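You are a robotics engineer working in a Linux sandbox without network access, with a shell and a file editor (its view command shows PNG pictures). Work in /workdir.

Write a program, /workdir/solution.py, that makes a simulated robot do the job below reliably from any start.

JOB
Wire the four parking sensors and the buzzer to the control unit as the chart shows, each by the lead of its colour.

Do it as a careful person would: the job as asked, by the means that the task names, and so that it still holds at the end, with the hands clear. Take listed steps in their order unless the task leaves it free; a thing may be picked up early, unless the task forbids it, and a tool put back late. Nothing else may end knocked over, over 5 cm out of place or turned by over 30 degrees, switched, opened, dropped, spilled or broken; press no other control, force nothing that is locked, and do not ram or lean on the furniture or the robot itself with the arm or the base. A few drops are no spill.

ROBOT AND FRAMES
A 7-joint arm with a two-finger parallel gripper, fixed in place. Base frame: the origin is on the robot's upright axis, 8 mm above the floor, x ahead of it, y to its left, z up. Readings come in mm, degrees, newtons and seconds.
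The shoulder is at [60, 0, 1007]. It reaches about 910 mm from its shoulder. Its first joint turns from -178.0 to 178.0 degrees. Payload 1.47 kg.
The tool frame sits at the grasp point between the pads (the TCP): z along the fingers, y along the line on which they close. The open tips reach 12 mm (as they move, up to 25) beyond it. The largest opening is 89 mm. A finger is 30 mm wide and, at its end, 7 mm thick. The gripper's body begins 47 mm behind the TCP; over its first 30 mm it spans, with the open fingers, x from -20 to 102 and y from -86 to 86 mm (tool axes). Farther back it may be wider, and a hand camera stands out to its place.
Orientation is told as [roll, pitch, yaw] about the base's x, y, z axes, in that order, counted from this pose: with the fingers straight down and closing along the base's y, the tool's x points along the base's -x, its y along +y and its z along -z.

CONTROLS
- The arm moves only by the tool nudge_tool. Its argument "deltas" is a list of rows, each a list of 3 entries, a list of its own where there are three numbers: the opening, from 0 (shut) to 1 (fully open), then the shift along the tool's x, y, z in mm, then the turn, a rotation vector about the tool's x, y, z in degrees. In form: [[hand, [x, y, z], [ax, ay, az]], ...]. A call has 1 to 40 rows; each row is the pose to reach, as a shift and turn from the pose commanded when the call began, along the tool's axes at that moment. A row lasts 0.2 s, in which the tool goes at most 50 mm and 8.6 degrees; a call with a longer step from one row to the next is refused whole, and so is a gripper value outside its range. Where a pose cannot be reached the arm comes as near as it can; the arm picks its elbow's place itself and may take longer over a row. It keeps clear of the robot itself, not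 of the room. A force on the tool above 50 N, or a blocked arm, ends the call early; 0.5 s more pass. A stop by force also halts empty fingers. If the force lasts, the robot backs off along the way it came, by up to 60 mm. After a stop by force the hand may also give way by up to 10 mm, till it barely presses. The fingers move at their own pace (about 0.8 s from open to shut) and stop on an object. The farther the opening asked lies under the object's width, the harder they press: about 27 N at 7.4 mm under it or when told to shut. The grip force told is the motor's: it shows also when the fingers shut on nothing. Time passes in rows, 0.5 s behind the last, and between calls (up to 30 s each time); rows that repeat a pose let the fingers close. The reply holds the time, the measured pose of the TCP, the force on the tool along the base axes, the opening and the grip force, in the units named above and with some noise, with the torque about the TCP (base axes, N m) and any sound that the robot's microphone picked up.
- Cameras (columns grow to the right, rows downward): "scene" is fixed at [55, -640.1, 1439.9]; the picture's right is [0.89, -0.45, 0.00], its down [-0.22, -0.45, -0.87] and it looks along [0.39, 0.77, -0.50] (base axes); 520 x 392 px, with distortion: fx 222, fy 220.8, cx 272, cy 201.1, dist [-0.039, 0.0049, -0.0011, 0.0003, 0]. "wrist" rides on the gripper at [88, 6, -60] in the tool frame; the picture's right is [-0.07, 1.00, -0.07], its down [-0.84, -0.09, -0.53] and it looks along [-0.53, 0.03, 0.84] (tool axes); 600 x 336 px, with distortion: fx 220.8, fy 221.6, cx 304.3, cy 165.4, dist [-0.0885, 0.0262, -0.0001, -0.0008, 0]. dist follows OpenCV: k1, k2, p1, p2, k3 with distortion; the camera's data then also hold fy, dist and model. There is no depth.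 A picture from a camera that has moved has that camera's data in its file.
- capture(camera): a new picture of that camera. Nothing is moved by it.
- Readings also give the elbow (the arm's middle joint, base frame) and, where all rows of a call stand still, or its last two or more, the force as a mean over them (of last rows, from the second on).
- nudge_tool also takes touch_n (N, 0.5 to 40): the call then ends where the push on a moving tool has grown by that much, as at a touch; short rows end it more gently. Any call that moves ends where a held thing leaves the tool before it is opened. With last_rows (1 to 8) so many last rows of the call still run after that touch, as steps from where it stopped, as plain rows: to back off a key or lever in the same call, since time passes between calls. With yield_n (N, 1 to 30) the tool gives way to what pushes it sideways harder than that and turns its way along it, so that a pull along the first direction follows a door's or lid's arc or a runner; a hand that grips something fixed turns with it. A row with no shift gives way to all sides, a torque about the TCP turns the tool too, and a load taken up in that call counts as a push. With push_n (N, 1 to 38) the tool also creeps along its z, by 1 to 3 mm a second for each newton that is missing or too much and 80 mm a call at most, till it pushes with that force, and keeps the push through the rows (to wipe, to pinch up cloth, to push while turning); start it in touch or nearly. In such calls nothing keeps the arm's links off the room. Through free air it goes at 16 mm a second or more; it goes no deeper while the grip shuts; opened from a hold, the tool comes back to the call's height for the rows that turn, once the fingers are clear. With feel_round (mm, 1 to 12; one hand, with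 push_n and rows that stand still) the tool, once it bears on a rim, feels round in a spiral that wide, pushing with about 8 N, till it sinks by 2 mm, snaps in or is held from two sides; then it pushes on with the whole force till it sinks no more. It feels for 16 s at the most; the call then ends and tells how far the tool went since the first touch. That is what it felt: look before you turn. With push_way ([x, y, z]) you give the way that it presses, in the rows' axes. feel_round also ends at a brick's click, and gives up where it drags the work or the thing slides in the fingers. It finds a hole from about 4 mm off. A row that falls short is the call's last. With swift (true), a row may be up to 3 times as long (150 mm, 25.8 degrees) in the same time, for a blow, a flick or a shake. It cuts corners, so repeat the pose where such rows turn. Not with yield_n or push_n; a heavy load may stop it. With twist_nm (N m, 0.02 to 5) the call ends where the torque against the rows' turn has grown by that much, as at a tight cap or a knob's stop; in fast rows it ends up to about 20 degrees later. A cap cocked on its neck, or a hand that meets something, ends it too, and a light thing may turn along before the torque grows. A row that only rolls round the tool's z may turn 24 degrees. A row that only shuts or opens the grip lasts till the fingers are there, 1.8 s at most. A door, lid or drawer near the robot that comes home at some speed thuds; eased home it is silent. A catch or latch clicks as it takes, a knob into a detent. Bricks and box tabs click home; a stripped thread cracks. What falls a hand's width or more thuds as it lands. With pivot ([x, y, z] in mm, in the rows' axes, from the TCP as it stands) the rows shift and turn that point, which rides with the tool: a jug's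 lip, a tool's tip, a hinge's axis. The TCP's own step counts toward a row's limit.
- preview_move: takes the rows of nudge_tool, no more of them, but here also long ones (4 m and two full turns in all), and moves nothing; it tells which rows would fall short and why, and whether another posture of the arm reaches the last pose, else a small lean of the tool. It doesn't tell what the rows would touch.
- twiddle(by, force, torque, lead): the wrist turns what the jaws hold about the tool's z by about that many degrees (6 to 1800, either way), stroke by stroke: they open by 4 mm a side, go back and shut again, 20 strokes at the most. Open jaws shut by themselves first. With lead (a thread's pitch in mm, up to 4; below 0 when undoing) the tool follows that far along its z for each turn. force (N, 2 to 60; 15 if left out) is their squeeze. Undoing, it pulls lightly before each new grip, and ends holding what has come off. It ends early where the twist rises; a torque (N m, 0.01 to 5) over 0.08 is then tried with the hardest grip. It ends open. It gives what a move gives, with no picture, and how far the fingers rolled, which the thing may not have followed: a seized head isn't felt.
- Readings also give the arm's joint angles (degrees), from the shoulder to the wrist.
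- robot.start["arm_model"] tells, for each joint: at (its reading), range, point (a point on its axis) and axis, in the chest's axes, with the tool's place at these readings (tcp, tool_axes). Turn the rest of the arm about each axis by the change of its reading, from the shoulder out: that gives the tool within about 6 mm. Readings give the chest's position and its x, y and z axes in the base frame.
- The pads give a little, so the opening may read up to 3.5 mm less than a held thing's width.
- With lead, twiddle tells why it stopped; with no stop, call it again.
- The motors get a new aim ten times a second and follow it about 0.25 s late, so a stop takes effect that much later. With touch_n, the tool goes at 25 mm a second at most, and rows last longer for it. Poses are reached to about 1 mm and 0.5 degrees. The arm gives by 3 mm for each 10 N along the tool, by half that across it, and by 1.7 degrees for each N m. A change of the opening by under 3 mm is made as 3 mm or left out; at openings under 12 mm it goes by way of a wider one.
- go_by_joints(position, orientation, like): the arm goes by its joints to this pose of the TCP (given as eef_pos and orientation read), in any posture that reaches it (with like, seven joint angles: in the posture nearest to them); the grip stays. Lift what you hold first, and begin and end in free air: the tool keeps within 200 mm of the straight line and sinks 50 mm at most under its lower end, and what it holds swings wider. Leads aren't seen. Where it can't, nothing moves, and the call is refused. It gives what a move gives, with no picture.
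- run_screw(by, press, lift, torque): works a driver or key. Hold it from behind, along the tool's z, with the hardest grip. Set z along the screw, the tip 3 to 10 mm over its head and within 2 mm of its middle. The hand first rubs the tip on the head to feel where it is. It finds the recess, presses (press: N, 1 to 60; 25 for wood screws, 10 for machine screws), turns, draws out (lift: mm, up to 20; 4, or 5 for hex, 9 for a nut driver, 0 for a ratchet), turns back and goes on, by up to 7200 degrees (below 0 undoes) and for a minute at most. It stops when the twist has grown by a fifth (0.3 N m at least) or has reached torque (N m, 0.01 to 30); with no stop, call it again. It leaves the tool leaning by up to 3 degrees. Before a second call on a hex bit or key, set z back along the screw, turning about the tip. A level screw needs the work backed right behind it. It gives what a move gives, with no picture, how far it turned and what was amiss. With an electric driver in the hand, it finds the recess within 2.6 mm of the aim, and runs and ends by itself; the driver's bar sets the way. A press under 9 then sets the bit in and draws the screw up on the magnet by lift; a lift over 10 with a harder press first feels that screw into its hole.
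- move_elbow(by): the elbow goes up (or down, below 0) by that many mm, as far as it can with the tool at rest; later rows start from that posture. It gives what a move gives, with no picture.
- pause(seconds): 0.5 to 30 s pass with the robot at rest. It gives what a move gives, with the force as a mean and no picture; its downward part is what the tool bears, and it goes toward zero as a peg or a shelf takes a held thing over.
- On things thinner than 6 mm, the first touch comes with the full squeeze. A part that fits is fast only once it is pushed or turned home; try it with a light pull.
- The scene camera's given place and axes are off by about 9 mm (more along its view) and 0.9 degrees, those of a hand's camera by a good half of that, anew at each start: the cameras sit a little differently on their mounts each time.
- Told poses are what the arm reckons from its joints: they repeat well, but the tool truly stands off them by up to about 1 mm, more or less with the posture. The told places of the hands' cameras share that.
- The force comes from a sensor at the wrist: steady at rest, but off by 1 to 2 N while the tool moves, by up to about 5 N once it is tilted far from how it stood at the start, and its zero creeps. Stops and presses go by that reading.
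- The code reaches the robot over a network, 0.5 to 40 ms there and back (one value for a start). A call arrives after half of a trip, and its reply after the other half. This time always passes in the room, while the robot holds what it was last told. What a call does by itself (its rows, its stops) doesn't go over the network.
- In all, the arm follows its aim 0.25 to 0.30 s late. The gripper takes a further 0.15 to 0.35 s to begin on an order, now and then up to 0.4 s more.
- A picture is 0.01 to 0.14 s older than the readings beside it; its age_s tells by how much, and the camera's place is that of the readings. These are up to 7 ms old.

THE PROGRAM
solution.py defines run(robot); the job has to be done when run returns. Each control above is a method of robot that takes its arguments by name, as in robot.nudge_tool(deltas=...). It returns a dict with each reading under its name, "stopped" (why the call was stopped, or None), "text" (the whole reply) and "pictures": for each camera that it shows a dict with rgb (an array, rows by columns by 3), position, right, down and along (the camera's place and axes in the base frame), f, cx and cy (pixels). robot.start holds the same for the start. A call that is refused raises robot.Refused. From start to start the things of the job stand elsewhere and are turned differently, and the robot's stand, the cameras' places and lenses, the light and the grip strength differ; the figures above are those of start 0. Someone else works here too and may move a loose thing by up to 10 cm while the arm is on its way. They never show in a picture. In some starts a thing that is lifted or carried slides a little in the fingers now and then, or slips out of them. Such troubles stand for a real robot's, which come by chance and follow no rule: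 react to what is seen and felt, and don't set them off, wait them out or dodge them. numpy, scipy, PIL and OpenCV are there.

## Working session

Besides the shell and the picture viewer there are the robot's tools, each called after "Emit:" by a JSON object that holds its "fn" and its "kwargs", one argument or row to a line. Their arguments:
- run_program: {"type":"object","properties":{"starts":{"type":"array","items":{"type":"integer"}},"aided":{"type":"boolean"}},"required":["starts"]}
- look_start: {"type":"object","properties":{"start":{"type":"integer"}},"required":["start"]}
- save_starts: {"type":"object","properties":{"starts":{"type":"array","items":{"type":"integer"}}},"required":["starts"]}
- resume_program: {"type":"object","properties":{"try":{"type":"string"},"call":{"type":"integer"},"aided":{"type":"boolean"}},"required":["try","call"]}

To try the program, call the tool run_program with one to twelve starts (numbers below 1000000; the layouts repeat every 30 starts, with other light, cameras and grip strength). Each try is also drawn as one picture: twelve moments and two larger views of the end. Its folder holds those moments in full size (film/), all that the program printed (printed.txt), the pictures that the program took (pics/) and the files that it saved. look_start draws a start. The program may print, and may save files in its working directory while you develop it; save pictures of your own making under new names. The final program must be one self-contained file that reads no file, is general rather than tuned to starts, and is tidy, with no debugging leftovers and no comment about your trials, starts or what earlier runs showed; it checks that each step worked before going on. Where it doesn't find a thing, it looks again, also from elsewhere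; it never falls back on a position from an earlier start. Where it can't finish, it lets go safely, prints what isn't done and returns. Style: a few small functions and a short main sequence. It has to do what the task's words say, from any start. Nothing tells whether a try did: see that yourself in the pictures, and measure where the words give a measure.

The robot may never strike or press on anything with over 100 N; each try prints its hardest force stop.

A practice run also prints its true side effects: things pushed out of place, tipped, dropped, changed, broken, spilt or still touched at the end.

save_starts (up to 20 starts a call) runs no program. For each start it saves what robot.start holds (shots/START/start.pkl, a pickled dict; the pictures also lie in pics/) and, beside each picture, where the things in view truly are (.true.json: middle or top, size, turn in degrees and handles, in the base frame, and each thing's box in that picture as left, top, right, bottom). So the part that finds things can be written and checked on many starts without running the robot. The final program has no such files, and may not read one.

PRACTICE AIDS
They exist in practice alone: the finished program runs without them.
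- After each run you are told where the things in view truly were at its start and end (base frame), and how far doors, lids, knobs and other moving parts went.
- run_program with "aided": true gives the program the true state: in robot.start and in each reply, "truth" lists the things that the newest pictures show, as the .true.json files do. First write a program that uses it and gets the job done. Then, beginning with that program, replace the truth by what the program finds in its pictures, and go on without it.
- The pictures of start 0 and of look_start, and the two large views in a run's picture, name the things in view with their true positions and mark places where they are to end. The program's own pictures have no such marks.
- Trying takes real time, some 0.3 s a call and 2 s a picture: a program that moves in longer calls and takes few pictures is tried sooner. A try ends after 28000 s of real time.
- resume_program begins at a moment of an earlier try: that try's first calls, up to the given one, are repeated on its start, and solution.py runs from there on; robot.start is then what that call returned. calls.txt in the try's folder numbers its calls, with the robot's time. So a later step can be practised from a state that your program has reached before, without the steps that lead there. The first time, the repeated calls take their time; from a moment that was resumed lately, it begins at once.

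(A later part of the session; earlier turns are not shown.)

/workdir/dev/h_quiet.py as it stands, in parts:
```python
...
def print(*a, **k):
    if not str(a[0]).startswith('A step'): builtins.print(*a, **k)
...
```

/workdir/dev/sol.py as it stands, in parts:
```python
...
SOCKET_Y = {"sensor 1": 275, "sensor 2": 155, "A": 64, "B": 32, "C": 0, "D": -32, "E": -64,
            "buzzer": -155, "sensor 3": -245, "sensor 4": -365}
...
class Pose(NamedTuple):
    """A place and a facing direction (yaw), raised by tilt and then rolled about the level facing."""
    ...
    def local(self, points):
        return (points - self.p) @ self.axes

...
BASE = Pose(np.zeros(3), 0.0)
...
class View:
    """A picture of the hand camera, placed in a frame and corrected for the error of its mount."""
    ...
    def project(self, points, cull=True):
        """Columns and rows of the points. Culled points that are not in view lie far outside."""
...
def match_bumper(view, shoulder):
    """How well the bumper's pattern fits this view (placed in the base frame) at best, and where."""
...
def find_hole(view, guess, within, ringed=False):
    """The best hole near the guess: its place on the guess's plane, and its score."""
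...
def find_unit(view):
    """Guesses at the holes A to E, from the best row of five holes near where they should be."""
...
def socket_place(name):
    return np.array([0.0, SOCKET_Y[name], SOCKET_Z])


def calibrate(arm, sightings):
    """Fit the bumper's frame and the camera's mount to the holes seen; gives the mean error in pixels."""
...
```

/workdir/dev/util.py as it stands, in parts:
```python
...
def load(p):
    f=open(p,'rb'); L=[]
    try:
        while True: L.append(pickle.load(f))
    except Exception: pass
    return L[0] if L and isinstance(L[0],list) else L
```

```bash
cd /workdir/dev; python3 - <<'EOF'
import json,numpy as np
from sol import *
f=Pose(np.array([543.3,320.5,741.0]),38.91)
for c in ('scene','wrist'):
  T=json.load(open('../shots/324/pics/000_%s.true.json'%c))
  T=T if isinstance(T,list) else T.get('things',T)
  for t in T:
    k='centre' if 'centre' in t else 'top' if 'top' in t else None
    if k: print(t['name'],k,f.local(np.array(t[k])).round(1),t.get('size'),t.get('turn'))
EOF
cat ../parts/50_plugs.py
```

```text
red lead centre [-113.8   74.5   12. ] None None
red plug centre [-149.4  -78.    15. ] [15.0, 15.0, 46.0] None
red plug centre [-61.7 -87.1  15. ] [15.0, 15.0, 46.0] None
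yellow lead centre [-82.5 221.5  10. ] None None
yellow plug centre [-84.2  44.2  15. ] [15.0, 15.0, 46.0] None
yellow plug centre [ -8.3 112.7  15. ] [15.0, 15.0, 46.0] None
green lead centre [ -30.1 -329.8   10. ] None None
green plug centre [ -70.3 -206.    15. ] [15.0, 15.0, 46.0] None
green plug centre [ -40.1 -162.3   15. ] [15.0, 15.0, 46.0] None
blue lead centre [-282.2 -293.4    9. ] None None
blue plug centre [-202.7 -151.9   15. ] [15.0, 15.0, 46.0] None
blue plug centre [-163.2 -195.3   15. ] [15.0, 15.0, 46.0] None
white lead centre [-278.8  234.7   10. ] None None
white plug centre [-241.4   37.4   15. ] [15.0, 15.0, 46.0] None
white plug centre [-213.7  157.7   15. ] [15.0, 15.0, 46.0] None
red lead centre [-113.8   74.5   12. ] None None
red plug centre [-149.4  -78.    15. ] [15.0, 15.0, 46.0] None
red plug centre [-61.7 -87.1  15. ] [15.0, 15.0, 46.0] None
yellow lead centre [-82.5 221.5  10. ] None None
yellow plug centre [-84.2  44.2  15. ] [15.0, 15.0, 46.0] None
yellow plug centre [ -8.3 112.7  15. ] [15.0, 15.0, 46.0] None
green lead centre [ -30.1 -329.8   10. ] None None
green plug centre [ -70.3 -206.    15. ] [15.0, 15.0, 46.0] None
green plug centre [ -40.1 -162.3   15. ] [15.0, 15.0, 46.0] None
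blue lead centre [-282.2 -293.4    9. ] None None
blue plug centre [-202.7 -151.9   15. ] [15.0, 15.0, 46.0] None
blue plug centre [-163.2 -195.3   15. ] [15.0, 15.0, 46.0] None
white lead centre [-278.8  234.7   10. ] None None
white plug centre [-241.4   37.4   15. ] [15.0, 15.0, 46.0] None
white plug centre [-213.7  157.7   15. ] [15.0, 15.0, 46.0] None
# ---------------------------------------------------------------- finding plugs

def look_down(arm, aim=-150):
    """Two pictures of the table's whole width, each time from slightly other places."""
    x, jitter = np.clip(arm.shoulder[0] + 420, -150, -25), arm.dice.uniform(-1, 1, 3) * [15, 30, 15]
    return [arm.look_at(jitter + [aim, y, 0], jitter + [x, y, 440], 180, leeway=5)
            for y in sorted((70, -145), key=lambda y: abs(y - arm.pose.p[1]))]


def look_closely(arm, spot):
    """Three pictures of a spot on the table from round about."""
    above = np.array([min(spot[0], -70), spot[1], 215])
    return [arm.look_at(spot, above + [x, y, 0], leeway=np.inf) for x, y in ((25, 75), (-85, 0), (25, -75))]


def loose_ends(views, colour, count):
    """The spots on the table under the lead's thickest loose parts, or else where it hangs over the edge."""
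    space = TABLE[::2, ::2, None] + np.outer([12, 30, 48, 66], Z)
    x, _, z = np.moveaxis(space, -1, 0)
    thickness = cv2.GaussianBlur(presence(views, colour, space, behind_leads=True), (0, 0), 3) - z / 600
    thickness[(thickness > 0.1) & (thickness < 0.35) & (abs(x - TABLE_EDGE - 5) < 4)] = 0.35
    if colour == "white":
        thickness[x > -8 - 0.4 * z] = 0
    spots = []
    while len(spots) < count and thickness.max() > 0.1:
        note("end", colour, thickness.max(), space.reshape(-1, 3)[thickness.argmax()])
        spots.append(space.reshape(-1, 3)[thickness.argmax()] * [1, 1, 0])
        thickness[np.linalg.norm(TABLE[::2, ::2] - spots[-1], axis=-1) < 16] = 0
    return spots


def seated(views, colour, socket):
    """How surely the views show a plug of this colour at the socket. Its top may shine, so its side counts too."""
    points = socket_place(socket) + grid(range(-26, -5, 2), range(-4, 5, 2), [-3, 6])
    seen = [view.sample(view.masks[colour], points).max(axis=-1) for view in views]
    return np.nan_to_num(np.fmin.reduce(seen)).mean()


def plug_pattern(yaw):
    """Weights for the maps at the heights of the body's top and of the boot; a plug adds up to 1."""
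    x, y, _ = np.moveaxis(grid(range(-30, 31), range(-30, 31), 0) @ turn("z", yaw), -1, 0)
    beyond = np.maximum(abs(x) - BODY, abs(y) - HALF_PLUG)
    body, boot = beyond < -0.5, (abs(x + BODY + 7) < 7) & (abs(y) < 2.2)
    rim = (abs(beyond - 2.5) < 1.7) & ((x > 0) | (abs(y) > 5))
    return 0.7 * body / body.sum() - 0.45 * rim / rim.sum(), 0.3 * boot / boot.sum()


def find_plug(views, colour, spot):
    """The pose of the plug of this colour that lies on the table at the spot, or None."""
    area = spot + grid(range(-55, 56), range(-55, 56), 0)
    maps = np.float32(np.dstack([presence(views, colour, area + z * Z, behind_leads=True) for z in (14.5, 8.5)]))
    yaws = np.arange(-180, 180, 5)
    scores = np.array([cv2.matchTemplate(maps, np.float32(np.dstack(plug_pattern(yaw))), cv2.TM_CCORR) for yaw in yaws])
    scores -= over(np.linalg.norm(area[30:-30, 30:-30] - spot, axis=-1), 10) / 80
    yaw, i, j = np.unravel_index(scores.argmax(), scores.shape)
    note("find", scores.max(), scores[yaw - 36].max())
    guess = Pose(area[i + 30, j + 30] + HALF_PLUG * Z, yaws[yaw])
    return fit_plug(views, colour, guess) if scores.max() > 0.42 else None


@cache
def plug_cores():
    """The corners of a plug's top face, body, boot and first bit of cord, each 2 mm inside its surface."""
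    ring = np.array([2 * turn("x", angle) @ Y for angle in range(0, 360, 60)])
    body = cloud([2 - BODY, BODY - 2], *2 * [[2 - HALF_PLUG, HALF_PLUG - 2]])
    boot, cord = np.vstack([ring - 12 * X, ring - 22 * X]), np.vstack([ring / 9 - 22 * X, ring / 9 - 34 * X])
    return body[1::2], body, boot, cord


def outline_gaps(view, plug, spin, pixels):
    """How far the pixels lie outside each part of a plug that is spun about its own axis."""
    scale = view.picture["f"] / ((plug.p - view.p) @ view.axes[:, 2])
    hulls = [ConvexHull(view.project(plug.at(core @ turn("x", spin)), cull=False), qhull_options="QJ").equations
             for core in plug_cores()]
    return np.array([(pixels @ hull[:, :2].T + hull[:, 2]).max(axis=1) for hull in hulls]) / scale - 2


def outline_patch(view, colour, guess):
    """The pixels round a guessed plug that tell about its outline, and how surely they show it."""
    pixels = view.project(guess.p + cloud(range(-32, 33), range(-32, 33), 0) @ view.axes.T, cull=False)
    gaps = np.min([outline_gaps(view, plug, 0, pixels)[:3] for plug in (guess, guess.reversed())], axis=(0, 1))
    seen = ndimage.map_coordinates(view.unscreened(colour), pixels.T[::-1], order=1, cval=np.nan)
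    deep_inside = ndimage.minimum_filter(seen.reshape(65, 65) > 0.5, 5).ravel()
    telling = np.isfinite(seen) & (gaps < 4.5) & ~deep_inside
    return view, pixels[telling], seen[telling]


def outline_errors(patches, colour, values):
    """How a plug's outline misses the patches. The values are its place, yaw, tilt, spin, and the outline's swell.

    A plug mostly lies flat, but its cord can hold it tilted or on an edge. Shaded white may not show.
    """
    plug, spin, swell = Pose(values[:3], *values[3:5]), values[5], values[6]
    lift = plug.at(plug_cores()[1] @ turn("x", spin))[:, 2].min() - 2
    misses = [[8 * swell, 5 * np.tanh(lift / 2), 2 * np.tanh(plug.tilt / 3)]]
    for view, pixels, seen in patches:
        top, body, boot, cord = 0.5 - 0.5 * np.tanh(outline_gaps(view, plug, spin, pixels) - swell)
        whole = np.max([body, boot, cord], axis=0)
        shade = over(whole, np.max([top, boot, cord, seen], axis=0))
        misses.append(whole - seen - 0.75 * shade * (colour == "white"))
    return np.concatenate(misses)


def fit_plug(views, colour, guess):
    """The pose near the guess, either way round, whose outline fits the views; None if none does."""
    patches = [outline_patch(view, colour, guess) for view in views]
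    errors = partial(outline_errors, patches, colour)
    slopes = partial(approx_fprime, f=errors, epsilon=0.01)
    fits = [least_squares(errors, [*plug.p, plug.yaw, plug.tilt, spin, 0], slopes,
                          x_scale=[1, 1, 1, 4, 4, 12, 0.5], ftol=3e-3, max_nfev=12)
            for plug in (guess, guess.reversed()) for spin in (0, 40)]
    fit = min(fits, key=lambda fit: fit.cost)
    misfits = np.split(fit.fun[3:] ** 2, np.cumsum([len(seen) for _, _, seen in patches[:-1]]))
    misfit = max(misses.sum() / (len(misses) + 50) for misses in misfits)
    note("fit", misfit, fit.x)
    return Pose(fit.x[:3], wrap(fit.x[3]), fit.x[4]) if misfit < 0.13 else None
```

```bash
cd /workdir; cat parts/60_plan.py parts/70_act.py
```

```text
# ---------------------------------------------------------------- ways to hold a lead

def holding(grip, plug):
    """The hand's pose for this pose of the plug. The grip is the plug's pose in the hand."""
    return plug._replace(tilt=plug.tilt - grip.tilt).placing(grip.p, plug.p)


def grip_for(plug, lean, gap=1.5):
    """The grip with the hand leaning back from the plug, its tips just behind the face and this far over the table."""
    hand = plug._replace(tilt=plug.tilt + lean).placing([15, 0, -TIP], plug.at([BODY - 3, 0, 0]))
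    lowest = hand.at(cloud([-15, 15], [-12, 12], -TIP))[:, 2].min()
    hand = hand.moved(max(gap - lowest, -4) * plug.axes[:, 2])
    return Pose(hand.local(plug.p), 0.0, -lean)


def finger_room(hand, opening):
    """Points that fill the room where the fingers come down and shut."""
    side = opening / 2
    return hand.at(np.vstack([
        cloud(range(-16, 17, 2), np.linspace(-side - 8, side + 8, 25), np.array([1, 4, 8, 12]) - TIP),
        cloud(range(-16, 17, 2), np.linspace(-side - 12, side + 12, 25), [-5, 5, 15])]))


def clutter(end, hand, opening):
    """The cost of the leads in the fingers' way, apart from the plug that they are to take."""
    points = finger_room(hand, opening)
    beside = abs(end.plug.local(points)[:, 1]) > HALF_PLUG + 3.5
    above = end.plug.at(cloud(range(-16, 17, 2), range(-8, 9, 2), [9, 14, 19]))
    foreign = sum(presence(end.views, colour, above) for colour in [*TINTS, "white"] if colour != end.colour)
    return 3 * np.sqrt(over(np.r_[presence(end.views, "any", points[beside]), foreign], 0.4).sum())


def side_holds(end):
    """Ways (cost, hold) to take a plug by its sides, from behind. The higher the tips, the weaker the hold."""
    stances = (6, 1.5), (12, 1.5), (18, 1.5), (24, 1.5), (6, 3.2), (12, 3.2), (6, 5), (12, 5)
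    for (lean, gap), opening, roll in itertools.product(stances, (27, 22), (0, -9, 9)):
        plug = end.plug._replace(roll=roll)
        grip = grip_for(plug, lean, gap)
        hand = holding(grip, plug)
        cost = abs(lean - 13) / 8 + 1.2 * over(-23, grip.p[2]) + abs(roll) / 2 + (27 - opening) / 8 + gap / 20
        yield cost + clutter(end, hand, opening), Hold(hand, opening, 2 * HALF_PLUG, grip)


def front_holds(end):
    """Ways (cost, hold) to take a plug by its sides, with the camera over its pin."""
    for cost, hold in side_holds(end._replace(plug=end.plug.reversed())):
        yield cost, hold._replace(grip=hold.grip.reversed())


def end_holds(end):
    """Ways (cost, hold) to take a plug crosswise, by its end faces above the pin."""
    plug = end.plug
    for side, tilt, along in itertools.product((-102, -90, -78, 78, 90, 102), (14, 19, 24), (-8, -4, 0, 4, 8)):
        hand = Pose(plug.p, plug.yaw + side, tilt, -np.sign(side) * plug.tilt)
        hand = hand.placing([along, 0, -TIP], plug.at(2.5 * Z))
        cost = 2 + abs(abs(side) - 90) / 3 + abs(along) / 4 + (24 - tilt) * (3 + abs(along)) / 10
        grip = Pose(hand.local(plug.p), -np.sign(side) * 90)
        yield cost + clutter(end, hand, 42), Hold(hand, 42, 2 * BODY, grip)


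def trace_cord(end, ridge):
    """Points along the smoothest track from the lead's end over a map of its colour; it keeps on at crossings."""
    if end.plug:
        starts = cloud(*end.plug.p[:2], end.plug.yaw + np.array([170, 180, 190]))
    else:
        starts = end.spot + cloud(range(-30, 31, 4), range(-30, 31, 4), range(0, 360, 15))
    tracks, scores = starts[:, None], -np.linalg.norm((starts - end.spot)[:, :2], axis=1) / 8
    bends = np.array([-32, -18, -7, 0, 7, 18, 32])
    for _ in range(80):
        yaws = np.add.outer(tracks[:, -1, 2], bends)
        places = tracks[:, -1:, :2] + 5 * np.dstack([np.cos(np.radians(yaws)), np.sin(np.radians(yaws))])
        seen = ndimage.map_coordinates(ridge, (places - TABLE[0, 0, :2]).T / 2, order=1).T
        scores = (1.075 * scores[:, None] + np.sqrt(seen.clip(0, 0.7)) - (bends / 50) ** 2).ravel()
        best = scores.argsort()[-3000:]
        tracks = np.hstack([tracks[best // len(bends)], np.dstack([places, yaws]).reshape(-1, 1, 3)[best]])
        scores = scores[best]
    return tracks[-1] * [1, 1, 0]


def cord_lengths(end, ridge):
    """For each cell of a map of the lead's colour, the length of cord from there to its end."""
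    length = np.float32(8 * np.linalg.norm(TABLE[::2, ::2] - end.spot, axis=-1))
    toll = np.float32(16 - 14 * ((ndimage.maximum_filter(ridge, 5) > 0.2) | (length < 8 * PIN)))
    for shape in (cv2.MORPH_CROSS, cv2.MORPH_RECT) * 100:
        length = np.minimum(length, cv2.erode(length, cv2.getStructuringElement(shape, (3, 3))) + toll)
    return length


def cord_places(end):
    """Poses along the lead's cord, facing its end, with the length to that end and a cost for doubt."""
    table, gain = TABLE[::2, ::2], end.views[0].p[2] / 220
    cord = gain * np.max([presence(end.views, end.colour, table + z * Z) - z / 200 for z in range(3, 46, 7)], axis=0)
    ridge = cv2.GaussianBlur(cord, (0, 0), 0.75)
    length, track = cord_lengths(end, ridge), trace_cord(end, ridge)
    yaws = np.arange(0, 180, 10)
    lines = np.array([cloud(range(-7, 8, 2), 0, 0) @ turn("z", yaw).T for yaw in yaws])[..., :2]
    crest = ridge > np.maximum(0.9 * ndimage.maximum_filter(ridge, 3), 0.3)
    for i, j in np.argwhere(crest & (length > 36) & (length < 400) & (table[..., 0] > TABLE_EDGE))[::3]:
        along = ndimage.map_coordinates(cord, (lines + [i, j]).T, order=1).mean(axis=0)
        behind, ahead = ndimage.map_coordinates(length, (lines[along.argmax(), [2, -3]] + [i, j]).T, order=1)
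        doubt = 40 * over(0.5, along.max()) + 9 * (np.linalg.norm(track - table[i, j], axis=1).min() > 4)
        yield Pose(table[i, j], yaws[along.argmax()] + 180 * (ahead > behind)), length[i, j], doubt


def cord_holds(end):
    """Ways (cost, hold) to take a lead by its cord, best near its end."""
    for place, length, doubt in cord_places(end):
        room = finger_room(place.moved(TIP * Z), PINCH)
        own = presence(end.views, end.colour, room) * np.where(abs(place.local(room)[:, 1]) < 6, 1, 0.5)
        cost = 3 + 2.5 * np.sqrt(over(presence(end.views, "any", room) - own, 0.3).sum()) + doubt + length / 25
        for back, tilt in itertools.product((0, 180), (0, 12)):
            hand = Pose(place.p, place.yaw + back, tilt).placing([-tilt, 0, -TIP], place.p + (0.5 + tilt / 24) * Z)
            yield cost + tilt / 3, Hold(hand, PINCH, 4, Pose(length * turn("z", back) @ X, back))


def behind_plug(arm, socket):
    """The easiest pose with the finger tips a little behind the plug in the socket."""
    tips = socket_place(socket) - 3 * BODY * X
    hands = (Pose(tips, 0.0, lean, roll).placing([15, 0, -TIP], tips)
             for lean, roll in itertools.product(range(4, 23, 6), range(-20, 21, 10)))
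    return min(hands, key=lambda hand: arm.strain(hand.moved(STROKE * X)) + (hand.roll / 10) ** 2 + hand.tilt / 20)


def best_hold(arm, holds, limit):
    """The cheapest hold, counting the arm's trouble with it and similar holds tried before. None above the limit."""
    options = []
    for cost, hold in holds:
        if cost < limit:
            tries = sum(np.linalg.norm(old.hand.p - hold.hand.p) < 18 for old in arm.tried if old.width == hold.width)
            trouble = 2 * arm.strain(hold.hand) + 10 * arm.intrusion(hold.hand, hold.opening)
            options.append((cost + trouble + 7 * tries, hold))
    cost, hold = cheapest(options)
    note("hold", cost, hold and hold[:3], hold and hold.grip.p)
    return hold if cost < limit else None


# ---------------------------------------------------------------- planning

def way_cost(arm, way):
    """What it costs to take a held thing along these hand poses."""
    spins = [arm.posture(pose)[0][6] for pose in way]
    return (max(arm.strain(pose) + arm.intrusion(pose, 2 * HALF_PLUG) for pose in way)
            + 100 * (np.abs(np.diff(spins)) > 180).any())


def plan_carry(arm, plug, grip, socket):
    """The cost and the plug's poses from the table to the socket. The wrist may have to turn the long way."""
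    options, goal, short = [], socket_place(socket), wrap(-plug.yaw)
    for swing, roll in itertools.product((short, short - np.copysign(360, short)), range(-20, 21, 10)):
        lane = -135 if abs(swing) > 100 else -80
        start = [min(plug.p[0], lane), plug.p[1], CARRY_HEIGHT, plug.yaw, 0, 0]
        end = [lane, goal[1], CARRY_HEIGHT, plug.yaw + swing, 0, roll]
        way = [plug.moved((CARRY_HEIGHT - plug.p[2]) * Z)]
        way += [Pose(row[:3], *row[3:]) for row in np.linspace(start, end, int(abs(swing) / 20) + 3)]
        way += [Pose(place, 0.0, 0.0, roll) for place in (np.array([-PIN - 6, *end[1:3]]), goal - BODY * X)]
        cost = way_cost(arm, [holding(grip, pose) for pose in way])
        options.append((cost + abs(swing) / 60 + (roll / 15) ** 2, way[:-1]))
    return cheapest(options)


def plan_grasp(arm, end, socket, limit=11):
    """The best hold with which the plug can go straight into the socket, or None."""
    carry_cost = cache(lambda lean: plan_carry(arm, end.plug, grip_for(end.plug, lean), socket)[0])
    holds = ((cost + 0.3 * carry_cost(-hold.grip.tilt), hold) for cost, hold in side_holds(end) if cost < limit)
    return best_hold(arm, holds, limit)


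def crowding(overview, spot):
    """A map of how thickly the leads lie on the table, leaving out the plug at the spot."""
    crowd = np.max([presence([view], "any", TABLE + 8 * Z) for view in overview], axis=0)
    return cv2.GaussianBlur(crowd * (np.linalg.norm(TABLE - spot, axis=-1) > 16), (0, 0), 9)


def place_costs(crowd, places, yaw):
    """What speaks against each place for a plug: leads round it or under its cord, the bumper, the table's edge."""
    room = np.vstack([cloud([-10, 12], [-16, 0, 16], 0), cloud(range(-135, -30, 20), 0, 0)])
    busy = ndimage.map_coordinates(crowd, (places[:, None] + room @ turn("z", yaw).T - TABLE[0, 0]).T[:2], order=1)
    return (8 * busy[:6].sum(axis=0) + 12 * np.square(busy[6:]).sum(axis=0)
            + over(places[:, 0], -85) / 20 + over(-220, places[:, 0]) / 15)


def plan_lay_down(arm, overview, held, spot, anchors):
    """A way for the hand that brings the plug from the spot to free table. Held is its pose in the hand.

    A plug that hangs on a length of cord can only be pulled, and ends pointing where it came from.
    Anchors are the places where the lead is plugged in already.
    """
    back = arm.pose.moved(16 * Z - over(arm.pose.p[0], -65) * X)
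    start = back.moved(over(CARRY_HEIGHT, back.p[2]) * Z)
    crowd, places, options = crowding(overview, spot), cloud(range(-260, -45, 10), range(-330, 241, 10), 0), []
    for swing in range(-80, 81, 20):
        yaw = start.yaw + held.yaw + swing
        shifts = (places - start._replace(yaw=start.yaw + swing).at(held.p)) * [1, 1, 0]
        costs = (place_costs(crowd, places, yaw) + abs(np.linalg.norm(spot - places, axis=1) - 50) / 20
                 + (swing / 45) ** 2 + np.square(shifts / 120).sum(axis=1)
                 + over(abs(held.p[0]), 30) / 30 * (wrap(heading(spot - places) - yaw) / 35) ** 2)
        for anchor in anchors:
            costs += over(np.linalg.norm(start.p + shifts - anchor, axis=1), CORD - abs(held.p[0]))
        for pick in costs.argsort()[:20]:
            end = Pose(start.p + shifts[pick], start.yaw + swing, start.tilt)
            plug = Pose(places[pick] + HALF_PLUG * Z, yaw)
            later = holding(grip_for(plug, 12), plug)
            now = way_cost(arm, between(start, end, 60)) + arm.intrusion(end, 42) + over(TABLE_EDGE, end.p[0]) / 10
            options.append((costs[pick] + now + arm.strain(later) + arm.intrusion(later, 50), (back, start, end)))
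    return cheapest(options)[1]


def plan_haul(hand):
    """A way for the hand that lifts a hanging plug over the table's edge by its cord."""
    y = hand.p[1]
    return [hand._replace(p=np.array(place))
            for place in ([-55, y, 285], [-110, y - np.copysign(190, y), CARRY_HEIGHT])]


def plan_withdrawal(arm):
    """A way out of the cords without a turn: near the sockets, with the fingers pointing their way, and up."""
    here, options = arm.pose, []
    for part, tilt, roll in itertools.product((1, 0.7, 0.4, 0), (-15, 0, 15), (-15, 0, 15)):
        low = Pose(np.array([-115, part * here.p[1], 160]), here.yaw, tilt, roll)
        high = low.moved(170 * Z)
        cost = way_cost(arm, between(here, low, 60) + between(low, high, 60)) + arm.strain(high)
        options.append((cost + 8 * low.axes[0, 2] + np.linalg.norm(low.p - here.p) / 60, (low, high)))
    return cheapest(options)[1]


def covering(socket, middle, spots):
    """How much a plug in the socket, with its cord running to the middle of its lead, would cover the spots."""
    hole = socket_place(socket) * [1, 1, 0]
    cord = np.vstack([np.linspace(hole, hole - 110 * X), np.linspace(hole - 110 * X, middle)])
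    return sum(np.exp(-(np.linalg.norm(cord - spot, axis=1).min() / 60) ** 2)
               + 3 * np.exp(-(np.linalg.norm(hole - 20 * X - spot) / 46) ** 2) for spot in spots)


def plan_next(overview, chart, plugged, goes):
    """The next (colour, spot, socket): an easy plug whose cord will come to lie over few loose ones.

    Goes holds, for each colour, the spots that were worked on before.
    """
    ends = [(colour, spot) for colour, sockets in chart.items() if sockets - plugged
            for spot in loose_ends(overview, colour, len(sockets - plugged))]
    table, options = TABLE[::3, ::3].reshape(-1, 3), []
    for colour, spot in ends:
        middle = np.average(table, axis=0, weights=presence(overview, colour, table + 4 * Z) + 1e-6)
        others = [other for _, other in ends if other is not spot]
        hard = spot[0] > -62 or any(np.linalg.norm(other - spot) < 30 for other in others)
        in_vain = sum(np.linalg.norm(old - spot) < 15 for old in goes[colour]) + over(len(goes[colour]), 3) / 2
        cost = 0.6 * hard + 0.5 * in_vain - spot[0] / 250 - over(-250, spot[0]) / 100
        for socket in sorted(chart[colour] - plugged):
            cover = covering(socket, middle, others) - 0.5 * socket.startswith("sensor")
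            options.append((cost + cover, (colour, spot, socket)))
    return cheapest(options)[1]


# ---------------------------------------------------------------- handling

def take(arm, hold):
    """Lower the open fingers, shut them and check that they hold a thing of the right width."""
    arm.grip(hold.opening)
    arm.settle(hold.hand.moved(18 * Z))
    arm.settle(hold.hand, step=5)
    if not hold.width - 3 < arm.grip(0) < hold.width + 4:
        note("width", arm.state["opening"])
        arm.grip(hold.opening)
        raise Trouble("the fingers did not get it")


def pick_up(arm, end, socket):
    """From just over the plug, look at it once more, and take it. Gives the hold as it came out."""
    views = [*end.views, arm.look()]
    plug = fit_plug(views, end.colour, end.plug)
    unchanged = plug and abs(wrap(plug.yaw - end.plug.yaw)) < 20
    hold = unchanged and plan_grasp(arm, end._replace(views=views, plug=plug), socket, limit=17)
    note("hover", 1.0, plug)
    if not hold:
        raise Trouble("the plug does not lie as it seemed")
    take(arm, hold)
    return hold._replace(grip=hold.grip._replace(p=arm.pose.local(plug.p) * [1, 0, 1]))


def lay_down(arm, hold, way):
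    """Carry what the hand holds along the way, and put it on the table there."""
    note("lay", way[-1], way[-1].at(hold.grip.p))
    arm.reach(*way, touch_n=10)
    arm.shift((hold.hand.p[2] + 1 - way[-1].p[2]) * Z, step=5, touch_n=5)
    let_go(arm, hold.opening)


def let_go(arm, opening):
    arm.grip(opening)
    arm.shift(over(105, arm.pose.p[2]) * arm.pose._replace(tilt=0).axes[:, 2], touch_n=10)
    arm.grip(RESTING)


def withdraw(arm):
    """Feel the way out of the cords. One that hangs on a finger is given slack and shaken off."""
    low, high = plan_withdrawal(arm)
    for force in (5, 8, 16):
        if arm.move(low, high, touch_n=force):
            return
        note("SNAG", arm.pose)
        arm.move(low, touch_n=force)
        arm.grip(FULL_OPENING)
        arm.grip(RESTING)
    raise Trouble("a cord hangs on the hand")


def free_hand(arm):
    """Bring the hand to rest clear of the leads. What it still holds after a broken-off step is lowered first."""
    if arm.opening == 0 and arm.state["opening"] > 0.8:
        arm.shift(-over(arm.pose.p[0], -75) * X, touch_n=8)
        arm.shift(-over(arm.pose.p[2], TIP + 8) * Z, step=5, touch_n=5)
    if arm.opening != RESTING:
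        let_go(arm, max(arm.state["opening"] + 6, PINCH))
    withdraw(arm)


def take_anyhow(arm, end, overview):
    """Take a lead whose plug can't go from where it lies into its socket. Gives the hold."""
    ways = (cord_holds, side_holds, front_holds, end_holds) if end.plug else (cord_holds,)
    far_off = ((cost + 5, hold) for cost, hold in cord_holds(end._replace(views=overview)))
    hold = best_hold(arm, itertools.chain(far_off, *(holds(end) for holds in ways)), 50)
    note("pinch")
    if hold is None:
        raise Trouble("there is no room to take the lead")
    arm.tried.append(hold)
    arm.travel(hold.hand.moved(55 * Z))
    take(arm, hold)
    return hold


def carry(arm, hold, socket):
    """Bring the held plug to just over and before the socket."""
    plug = hold.hand._replace(p=hold.hand.at(hold.grip.p), tilt=hold.hand.tilt + hold.grip.tilt)
    cost, way = plan_carry(arm, plug, hold.grip, socket)
    note("carry", cost, way[-2].yaw - way[0].yaw, way[-1].roll)
    arm.reach(*(holding(hold.grip, pose) for pose in way), touch_n=10)


def push_home(arm):
    """Push step by step, giving way sideways, and ease off.

    Gives whether the plug has snapped in and holds a light pull, and how far the hand went.
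    """
    rest, aim, snapped = arm.force, arm.pose.p, False
    depths = [aim[0]] * 2
    while len(depths) < 16 and depths[-1] < depths[0] + STROKE:
        step = 3.5 * X + 0.25 * (arm.force - rest) * [0, 1, 1]
        aim = aim + step
        arm.shift(step)
        snapped |= "snap" in arm.state.get("heard", "")
        depths.append(arm.pose.p[0])
        note("push", arm.force - rest, depths[-1] - depths[0] - 5, arm.pose.p[1:], snapped)
        sliding = depths[-1] > depths[-3] + 0.5
        if (rest - arm.force)[0] > (20 if snapped else 32 if sliding else 13):
            break
    arm.shift(arm.pose.p - aim - 1.5 * X, step=5)
    note("ease", arm.force - rest)
    return snapped and "pop" not in arm.state.get("heard", ""), depths[-1] - depths[0]


def plug_in(arm, grip, socket):
    """Lower the held plug before the socket and push it in, feeling round the hole where it misses."""
    above = arm.pose
    for y, z in ((0, 1.2), (0, 4), (0, -1.5), (0, 7), (2.5, 1.5), (-2.5, 1.5), (0, -4)):
        before = holding(grip, Pose(socket_place(socket) + [-PIN - 5, y, z], 0.0, 0.0, above.roll))
        arm.settle(before)
        fast, stroke = push_home(arm)
        if fast:
            return True
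        note("MISS")
        arm.move(before, step=5)
        if stroke > STROKE - 3:
            break
    arm.reach(above, touch_n=10)
    return False


def push_level(arm):
    """Push firmly, making up for the arm's sag so that the plug does not cock. Gives whether the push was met."""
    rest, start, asked, push = arm.force, arm.pose.p, np.zeros(3), 0.0
    while push < 27 and arm.pose.p[0] < start[0] + STROKE:
        step = 3 * X + (start - arm.pose.p + 0.8 * Z) * [0, 1, 1] * (push > 3)
        if asked[0] > 50 or not arm.shift(step):
            arm.shift(-STROKE * X, step=8)
            raise Trouble("the arm can't push here")
        asked, push = asked + step, (rest - arm.force)[0]
    note("pressed", arm.force - rest, arm.pose.p - start)
    arm.shift(-asked, step=8)
    return push >= 27


def press_again(arm, socket):
    """With the fingers astride its cord, push the plug home once more: a tug may have eased it out.

    Gives whether it is fast. If not, the socket is struck off.
    """
    hand = behind_plug(arm, socket)
    arm.travel(hand.moved(45 * Z))
    arm.grip(ASTRIDE)
    try:
        arm.settle(hand)
        note("again", socket)
        if not push_level(arm):
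            arm.plugged.remove(socket)
    finally:
        let_go(arm, RESTING)
    return socket in arm.plugged


def connect(arm, overview, chart, colour, spot, socket):
    """One go at the plug at the spot: into its socket, or else onto free table."""
    views = look_closely(arm, spot)
    end = End(colour, spot, views, find_plug(views, colour, spot))
    note("CONNECT", colour, socket, spot, end.plug)
    hold = end.plug and plan_grasp(arm, end, socket)
    if hold:
        try:
            arm.travel(hold.hand.moved(55 * Z))
            hold = pick_up(arm, end, socket)
        finally:
            arm.tried.append(hold)
        carry(arm, hold, socket)
        if plug_in(arm, hold.grip, socket):
            arm.plugged.add(socket)
            let_go(arm, 23)
            return
    else:
        hold = take_anyhow(arm, end, overview)
    if end.plug is None and spot[0] < TABLE_EDGE + 15:
        lay_down(arm, hold, plan_haul(arm.pose))
    else:
        anchors = [socket_place(name) for name in chart[colour] & arm.plugged]
        lay_down(arm, hold, plan_lay_down(arm, overview, hold.grip, spot, anchors))
```

```bash
cd /workdir/dev; python3 - <<'EOF'
import json,numpy as np,glob
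for s in (324,24,306):
  try: T=json.load(open('../shots/%d/pics/000_scene.true.json'%s))
  except Exception as e: print(e); continue
  print(s)
  for t in (T if isinstance(T,list) else T.get('things',T))[:4]: print('  ',t)
  for t in (T if isinstance(T,list) else T.get('things',T)):
      if 'plug' not in t['name'] and 'lead' not in t['name']: print('  ',t)
EOF
ls ../shots; ls ../runs | grep -E 'start(24|54|84|114|144|234|324)$'
```

```text
324
   {'name': 'red lead', 'centre': [408.0, 307.0, 753.0], 'corners': [[345.0, 408.0, 751.0], [320.0, 378.0, 750.0], [462.0, 181.0, 756.0], [538.0, 231.0, 756.0]], 'top_z': 757.0, 'box': [145, 158, 212, 183]}
   {'name': 'red plug', 'centre': [476.0, 166.0, 756.0], 'size': [15.0, 15.0, 46.0], 'yaw': -142.0, 'tilt': 90, 'foot_top_z': [748.0, 763.0], 'box': [191, 181, 204, 189]}
   {'name': 'red plug', 'centre': [550.0, 214.0, 756.0], 'size': [15.0, 15.0, 46.0], 'yaw': -155.0, 'tilt': 90, 'foot_top_z': [748.0, 763.0], 'box': [211, 169, 221, 177]}
   {'name': 'yellow lead', 'centre': [340.0, 441.0, 751.0], 'corners': [[244.0, 498.0, 750.0], [221.0, 470.0, 750.0], [438.0, 319.0, 756.0], [461.0, 424.0, 756.0]], 'top_z': 756.0, 'box': [118, 148, 182, 164]}
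24
   {'name': 'red lead', 'centre': [408.0, 307.0, 753.0], 'corners': [[345.0, 408.0, 751.0], [320.0, 378.0, 750.0], [462.0, 181.0, 756.0], [538.0, 231.0, 756.0]], 'top_z': 757.0, 'box': [268, 154, 308, 217]}
   {'name': 'red plug', 'centre': [476.0, 166.0, 756.0], 'size': [15.0, 15.0, 46.0], 'yaw': -142.0, 'tilt': 90, 'foot_top_z': [748.0, 763.0], 'box': [306, 156, 312, 165]}
   {'name': 'red plug', 'centre': [550.0, 214.0, 756.0], 'size': [15.0, 15.0, 46.0], 'yaw': -155.0, 'tilt': 90, 'foot_top_z': [748.0, 763.0], 'box': [285, 147, 292, 155]}
   {'name': 'yellow lead', 'centre': [340.0, 441.0, 751.0], 'corners': [[244.0, 498.0, 750.0], [221.0, 470.0, 750.0], [438.0, 319.0, 756.0], [461.0, 424.0, 756.0]], 'top_z': 756.0, 'box': [243, 182, 279, 257]}
306
   {'name': 'red lead', 'centre': [688.0, 92.0, 740.0], 'corners': [[788.0, 155.0, 740.0], [757.0, 179.0, 740.0], [576.0, 30.0, 745.0], [616.0, -41.0, 745.0]], 'top_z': 745.0, 'box': [116, 239, 212, 278]}
   {'name': 'red plug', 'centre': [570.0, 10.0, 745.0], 'size': [15.0, 15.0, 46.0], 'yaw': -171.0, 'tilt': 90, 'foot_top_z': [738.0, 753.0], 'box': [209, 250, 223, 260]}
   {'name': 'red plug', 'centre': [597.0, -51.0, 745.0], 'size': [15.0, 15.0, 46.0], 'yaw': -116.0, 'tilt': 90, 'foot_top_z': [738.0, 753.0], 'box': [211, 236, 227, 243]}
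   {'name': 'yellow lead', 'centre': [639.0, -127.0, 740.0], 'corners': [[723.0, -45.0, 740.0], [488.0, -181.0, 745.0], [488.0, -181.0, 745.0], [741.0, -81.0, 740.0]], 'top_z': 745.0, 'box': [181, 215, 268, 233]}
0
1
10
11
12
13
14
15
16
17
18
19
2
20
21
210
215
22
23
234
24
25
26
27
28
29
3
30
306
31
32
324
33
34
35
36
37
38
39
4
5
6
7
8
9
022_start24
023_start84
024_start144
026_start144
027_start144
028_start144
029_start234
032_start234
035_start234
037_start234
038_start234
039_start324
```

View /workdir/runs/039_start324/film.png

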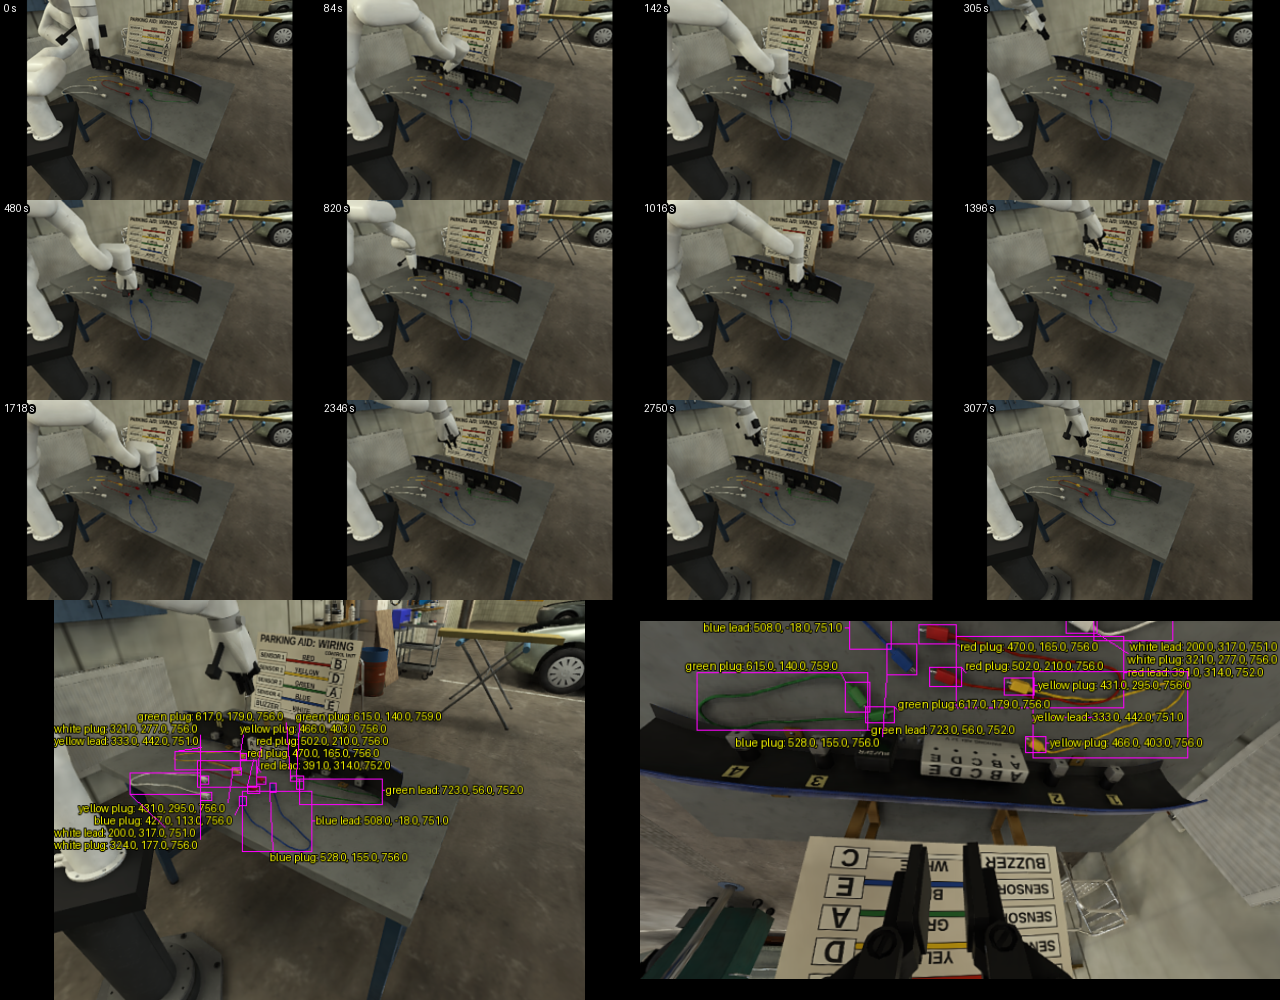

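```bash
cd /workdir/dev; cat > t49.py <<'EOF'
import sys; from util import *
import sol; from sol import *
from multiprocessing import Pool
sol.note=lambda *a: None
cv2.setNumThreads(1)
class A: pass
def job(d):
    s=int(d.split('start')[1])
    T=json.load(open('../shots/%d/pics/000_scene.true.json'%(s%30)))
    T=T if isinstance(T,list) else T['things']
    zs=[t['foot_top_z'][0]/3+(t['foot_top_z'][1]-15)/3+(t['centre'][2]-7.5)/3 for t in T if 'plug' in t['name'] and 'foot_top_z' in t]
    zt=np.median(zs) if zs else np.nan
    ncap=sum(l.split()[3]=='capture' for l in open(d+'/calls.txt'))
    pics=sorted(glob.glob(d+'/pics/*wrist.png'),key=lambda f:int(f.split('/')[-1].split('_')[0])); pics=[pic(p) for p in pics[len(pics)-ncap:][:14]]
    st=pickle.load(open('../shots/%d/start.pkl'%(s%30),'rb'))
    sh=np.add(st["chest position"], st["arm_model"]["point"][0])
    k=next(i for i,p in enumerate(pics) if p['position'][2]<1000)-1
    arm=A(); arm.mount=np.zeros(6)
    m,arm.frame=match_bumper(View(pics[k],BASE,arm.mount),sh)
    sight=[]
    for p,y in zip(pics[k+1:k+7],(0,0,0,0,-285,195)):
        view=View(p,arm.frame,arm.mount)
        near = {name: socket_place(name) for name in SOCKET_Y if abs(SOCKET_Y[name] - y) <= 130}
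        holes = {name: find_hole(view, guess, 6 if y else 11, name == "buzzer") for name, guess in (near if len(sight) > 7 else find_unit(view)).items()}
        sight += [(view.picture, socket_place(name), view.project(place)) for name, (place, score) in holes.items() if score > 0.75]
        e=calibrate(arm,sight)
    return dict(d=d,s=s,zt=zt,e=e,frame=tuple(arm.frame),mount=arm.mount,sight=[({k:v for k,v in p.items() if k!='rgb'},a,b) for p,a,b in sight],chart=pics[k+7:k+9])
if __name__=='__main__':
    ds=sorted(sum((glob.glob('/workdir/runs/%s_start*'%r) for r in ('022','023','024','029','039')),[]),key=lambda d:int(d.split('start')[1])%30)
    with Pool(4) as P: R=P.map(job,ds)
    pickle.dump(R,open('cal2.pkl','wb'))
    for r in R: print(r['s']%30,r['s'],'dz %.1f'%(r['frame'][0][2]-r['zt']),'e %.2f'%r['e'],r['frame'][0].round(1),round(r['frame'][1],2),r['mount'].round(1))
EOF
nproc; time python3 t49.py
```

```text
2
0 60 dz -0.6 e 0.15 [673.8 172.4 731.2] -6.36 [ 4.1  4.9  2.9 -0.3  0.3 -0.4]
0 210 dz -0.5 e 0.09 [673.  171.7 731.3] -6.37 [ 4.  -3.8 11.4 -0.4  0.5 -0.1]
1 121 dz -0.0 e 0.07 [ 297.5 -624.4  730.8] -91.55 [ 0.8  1.2  0.2 -0.1 -0.   0.6]
2 62 dz -0.3 e 0.12 [458.6 515.7 748.9] 38.76 [-0.4 -2.3  1.8 -0.6 -0.1  0.6]
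2 302 dz 0.4 e 0.10 [458.  517.  749.6] 38.86 [-1.3 -0.1  2.2 -0.4  0.2 -0.1]
3 123 dz -0.6 e 0.12 [707.1 -72.5 731.2] -6.09 [ 5.8  1.2 -1.3  0.5  0.4 -0.2]
3 213 dz -0.2 e 0.07 [706.9 -71.6 731.6] -5.95 [ 2.8 -1.2  0.  -0.5 -0.4 -0.7]
4 64 dz 2.0 e 0.15 [509.5 485.2 743.9] 51.74 [ 1.6  3.3  6.8 -0.2  0.2 -0.3]
5 125 dz 0.5 e 0.06 [579.9 379.8 743.6] 2.57 [ 2.2 -2.4 -0.8 -0.4  0.4  0.1]
5 215 dz 0.3 e 0.10 [580.  380.3 743.4] 2.54 [-0.9  0.8 -0.8  0.1  0.7  0.3]
6 66 dz -0.0 e 0.06 [ 628.2 -224.2  737.8] -40.47 [-2.7 -2.6 -0.7 -0.3 -0.   0.1]
6 306 dz 0.2 e 0.09 [ 628.1 -224.   738.1] -40.5 [-1.4  4.4 15.8 -0.5  0.2  0.1]
7 127 dz -0.5 e 0.28 [534.  354.1 735.6] 38.74 [ 2.9 -3.2 -0.6 -0.4 -0.3 -0.2]
7 217 dz 0.4 e 0.09 [533.2 354.1 736.6] 38.8 [-0.3  1.1 -3.7 -0.4 -0.1  0. ]
8 128 dz 0.3 e 0.07 [627.1 278.2 741.4] -6.62 [ 3.7 -3.2 12.2 -0.  -0.4 -0.1]
9 69 dz -0.9 e 0.13 [ 627.3 -258.6  748.9] -40.81 [ 2.8 -1.6  7.6  0.2 -0.1  0.2]
9 309 dz -0.7 e 0.17 [ 626.7 -256.7  749.2] -40.7 [-1.9  0.5  1.5 -0.8 -0.4 -1.1]
10 130 dz 0.7 e 0.16 [ 654.4 -171.9  743.8] -2.14 [ 6.7  0.7 -5.4 -0.   0.3 -0. ]
10 220 dz 0.2 e 0.08 [ 654.1 -171.7  743.4] -2.07 [ 1.3 -1.5 -1.9 -0.3 -0.7 -0.3]
11 131 dz -0.2 e 0.10 [544.9 303.7 735.9] 4.23 [ 2.1  1.7  5.9 -0.1  0.1  0.2]
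11 311 dz 0.3 e 0.05 [545.6 304.4 736.5] 4.23 [ 2.9 -2.1  9.7 -0.2 -0.1 -0.8]
12 72 dz 0.5 e 0.09 [ 568.2 -232.6  741.3] -46.85 [ 4.5 -0.1  9.2 -0.3 -0.2 -0.2]
12 132 dz -0.8 e 0.15 [ 568.9 -233.9  740. ] -46.87 [ 5.1 -3.1 -0.3 -0.2  0.8  0.2]
12 222 dz 0.0 e 0.09 [ 568.1 -233.4  740.9] -46.85 [-0.2 -0.4  5.3 -0.6  0.7 -0.3]
13 73 dz -0.1 e 0.13 [ 300.9 -511.4  740.7] -86.92 [ 0.8  2.1  4.3 -0.4  0.1 -0.2]
13 133 dz 0.3 e 0.07 [ 301.4 -511.2  741.2] -86.83 [ 5.  -0.1  2.4  0.1  0.3 -0.4]
13 223 dz 0.4 e 0.07 [ 301.4 -510.5  741.2] -86.82 [ 4.6 -0.3  4.8  0.1 -0.   0.3]
14 314 dz -0.6 e 0.15 [ 560.6 -278.5  740.6] -51.63 [-1.2  0.4  8.4 -0.  -0.2  0.2]
15 75 dz -0.0 e 0.07 [ 684.  -290.2  730.8] -45.58 [ 0.9  1.9  1.6 -0.1  0.4  0. ]
15 315 dz 0.4 e 0.12 [ 684.7 -291.   731.3] -45.61 [ 0.6 -2.5  1.8 -0.  -0.1  0.1]
16 226 dz -0.3 e 0.11 [ 627.6 -121.6  738.2] -0.34 [-5.4  0.5  6.7  0.1  0.2  0.1]
17 17 dz 0.7 e 0.16 [ 623.4 -206.   744.6] -49.02 [-2.2 -4.2  3.5 -0.2 -0.   0.2]
17 317 dz 0.4 e 0.07 [ 623.3 -206.   744.2] -49.1 [-0.7  2.2 -2.1  0.1  0.1 -0. ]
18 138 dz -0.4 e 0.09 [ 513.9 -314.3  740.7] -50.94 [ 5.2  3.1  1.8  0.  -0.2 -0.4]
18 318 dz 0.4 e 0.09 [ 515.1 -313.6  741.6] -50.79 [ -1.8  -1.2 -10.8   0.2  -0.1  -0.1]
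19 19 dz -0.9 e 0.14 [652.6 250.  742.9] 3.48 [ 2.   3.   2.2 -0.2  0.3  0.3]
19 229 dz -0.1 e 0.14 [653.2 250.4 743.7] 3.48 [-0.9  2.1  9.3 -0.2 -0.5 -0.4]
20 20 dz -0.3 e 0.08 [299.6 588.8 744.5] 43.73 [ 9.2  1.1  2.4  0.   0.9 -0.3]
20 320 dz -0.4 e 0.06 [299.8 589.  744.4] 43.7 [-2.3  0.4  9.8 -0.3  0.1  0.6]
21 21 dz -0.5 e 0.10 [ 536.7 -274.   748.4] -49.27 [-3.  -0.6 -0.8 -0.6 -0.2  0.4]
21 231 dz 0.3 e 0.11 [ 537.  -275.   749.1] -49.41 [-0.5 -1.4  1.5  0.   0.2 -0.9]
22 22 dz 0.1 e 0.11 [ 572.6 -255.9  734.2] -49.66 [-2.3 -0.1  3.3 -0.4 -0.8 -0. ]
22 322 dz -1.5 e 0.15 [ 573.3 -255.9  732.6] -49.63 [ 5.  -0.1 -3.1  0.2  0.3  0.1]
23 143 dz 0.2 e 0.16 [ 674.7 -103.2  738.4] -43.29 [-4.7 -0.9 17.1  0.   0.   0. ]
24 24 dz -0.3 e 0.10 [541.6 319.6 747.8] 39.0 [-2.  -0.2  0.1  0.   0.1 -0.2]
24 84 dz 1.1 e 0.09 [541.8 319.6 749.3] 38.96 [ 2.1  7.   3.3 -0.   0.4  0.6]
24 144 dz -0.6 e 0.12 [542.2 319.3 747.6] 38.95 [-1.7  0.5 -6.1  0.2 -0.7  0.2]
24 234 dz -0.4 e 0.09 [541.5 318.9 747.8] 38.97 [ 1.8  7.2 -0.5 -0.2 -0.4  0.1]
24 324 dz -7.1 e 0.18 [543.3 320.5 741. ] 38.91 [-0.3 -4.3  8.7 -0.3  0.3 -0.3]
25 25 dz -0.5 e 0.06 [ 673.  -119.7  733.3] -42.75 [-0.  -2.2 -6.8  0.   0.2 -0.2]
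25 325 dz 0.1 e 0.09 [ 673.6 -120.2  734. ] -42.93 [ 3.2 -3.3 -7.9  0.  -0.2  0. ]
27 27 dz -0.1 e 0.09 [ 641.8 -237.9  745.8] -38.78 [-0.5  4.  -9.5  0.   0.  -0.1]
28 28 dz -0.2 e 0.07 [ 616.  -229.6  748.6] -46.38 [-0.9 -0.9  2.1 -0.1  0.6  0. ]
28 238 dz 0.2 e 0.08 [ 615.8 -230.2  749. ] -46.39 [-0.5  1.2  6.4 -0.1 -0.2  0. ]
29 29 dz 0.3 e 0.09 [499.1 282.  743.1] 5.55 [-2.   5.2  4.4 -0.1  0.1  0.1]
real	1m17.963s
user	2m24.566s
sys	0m7.444s
```

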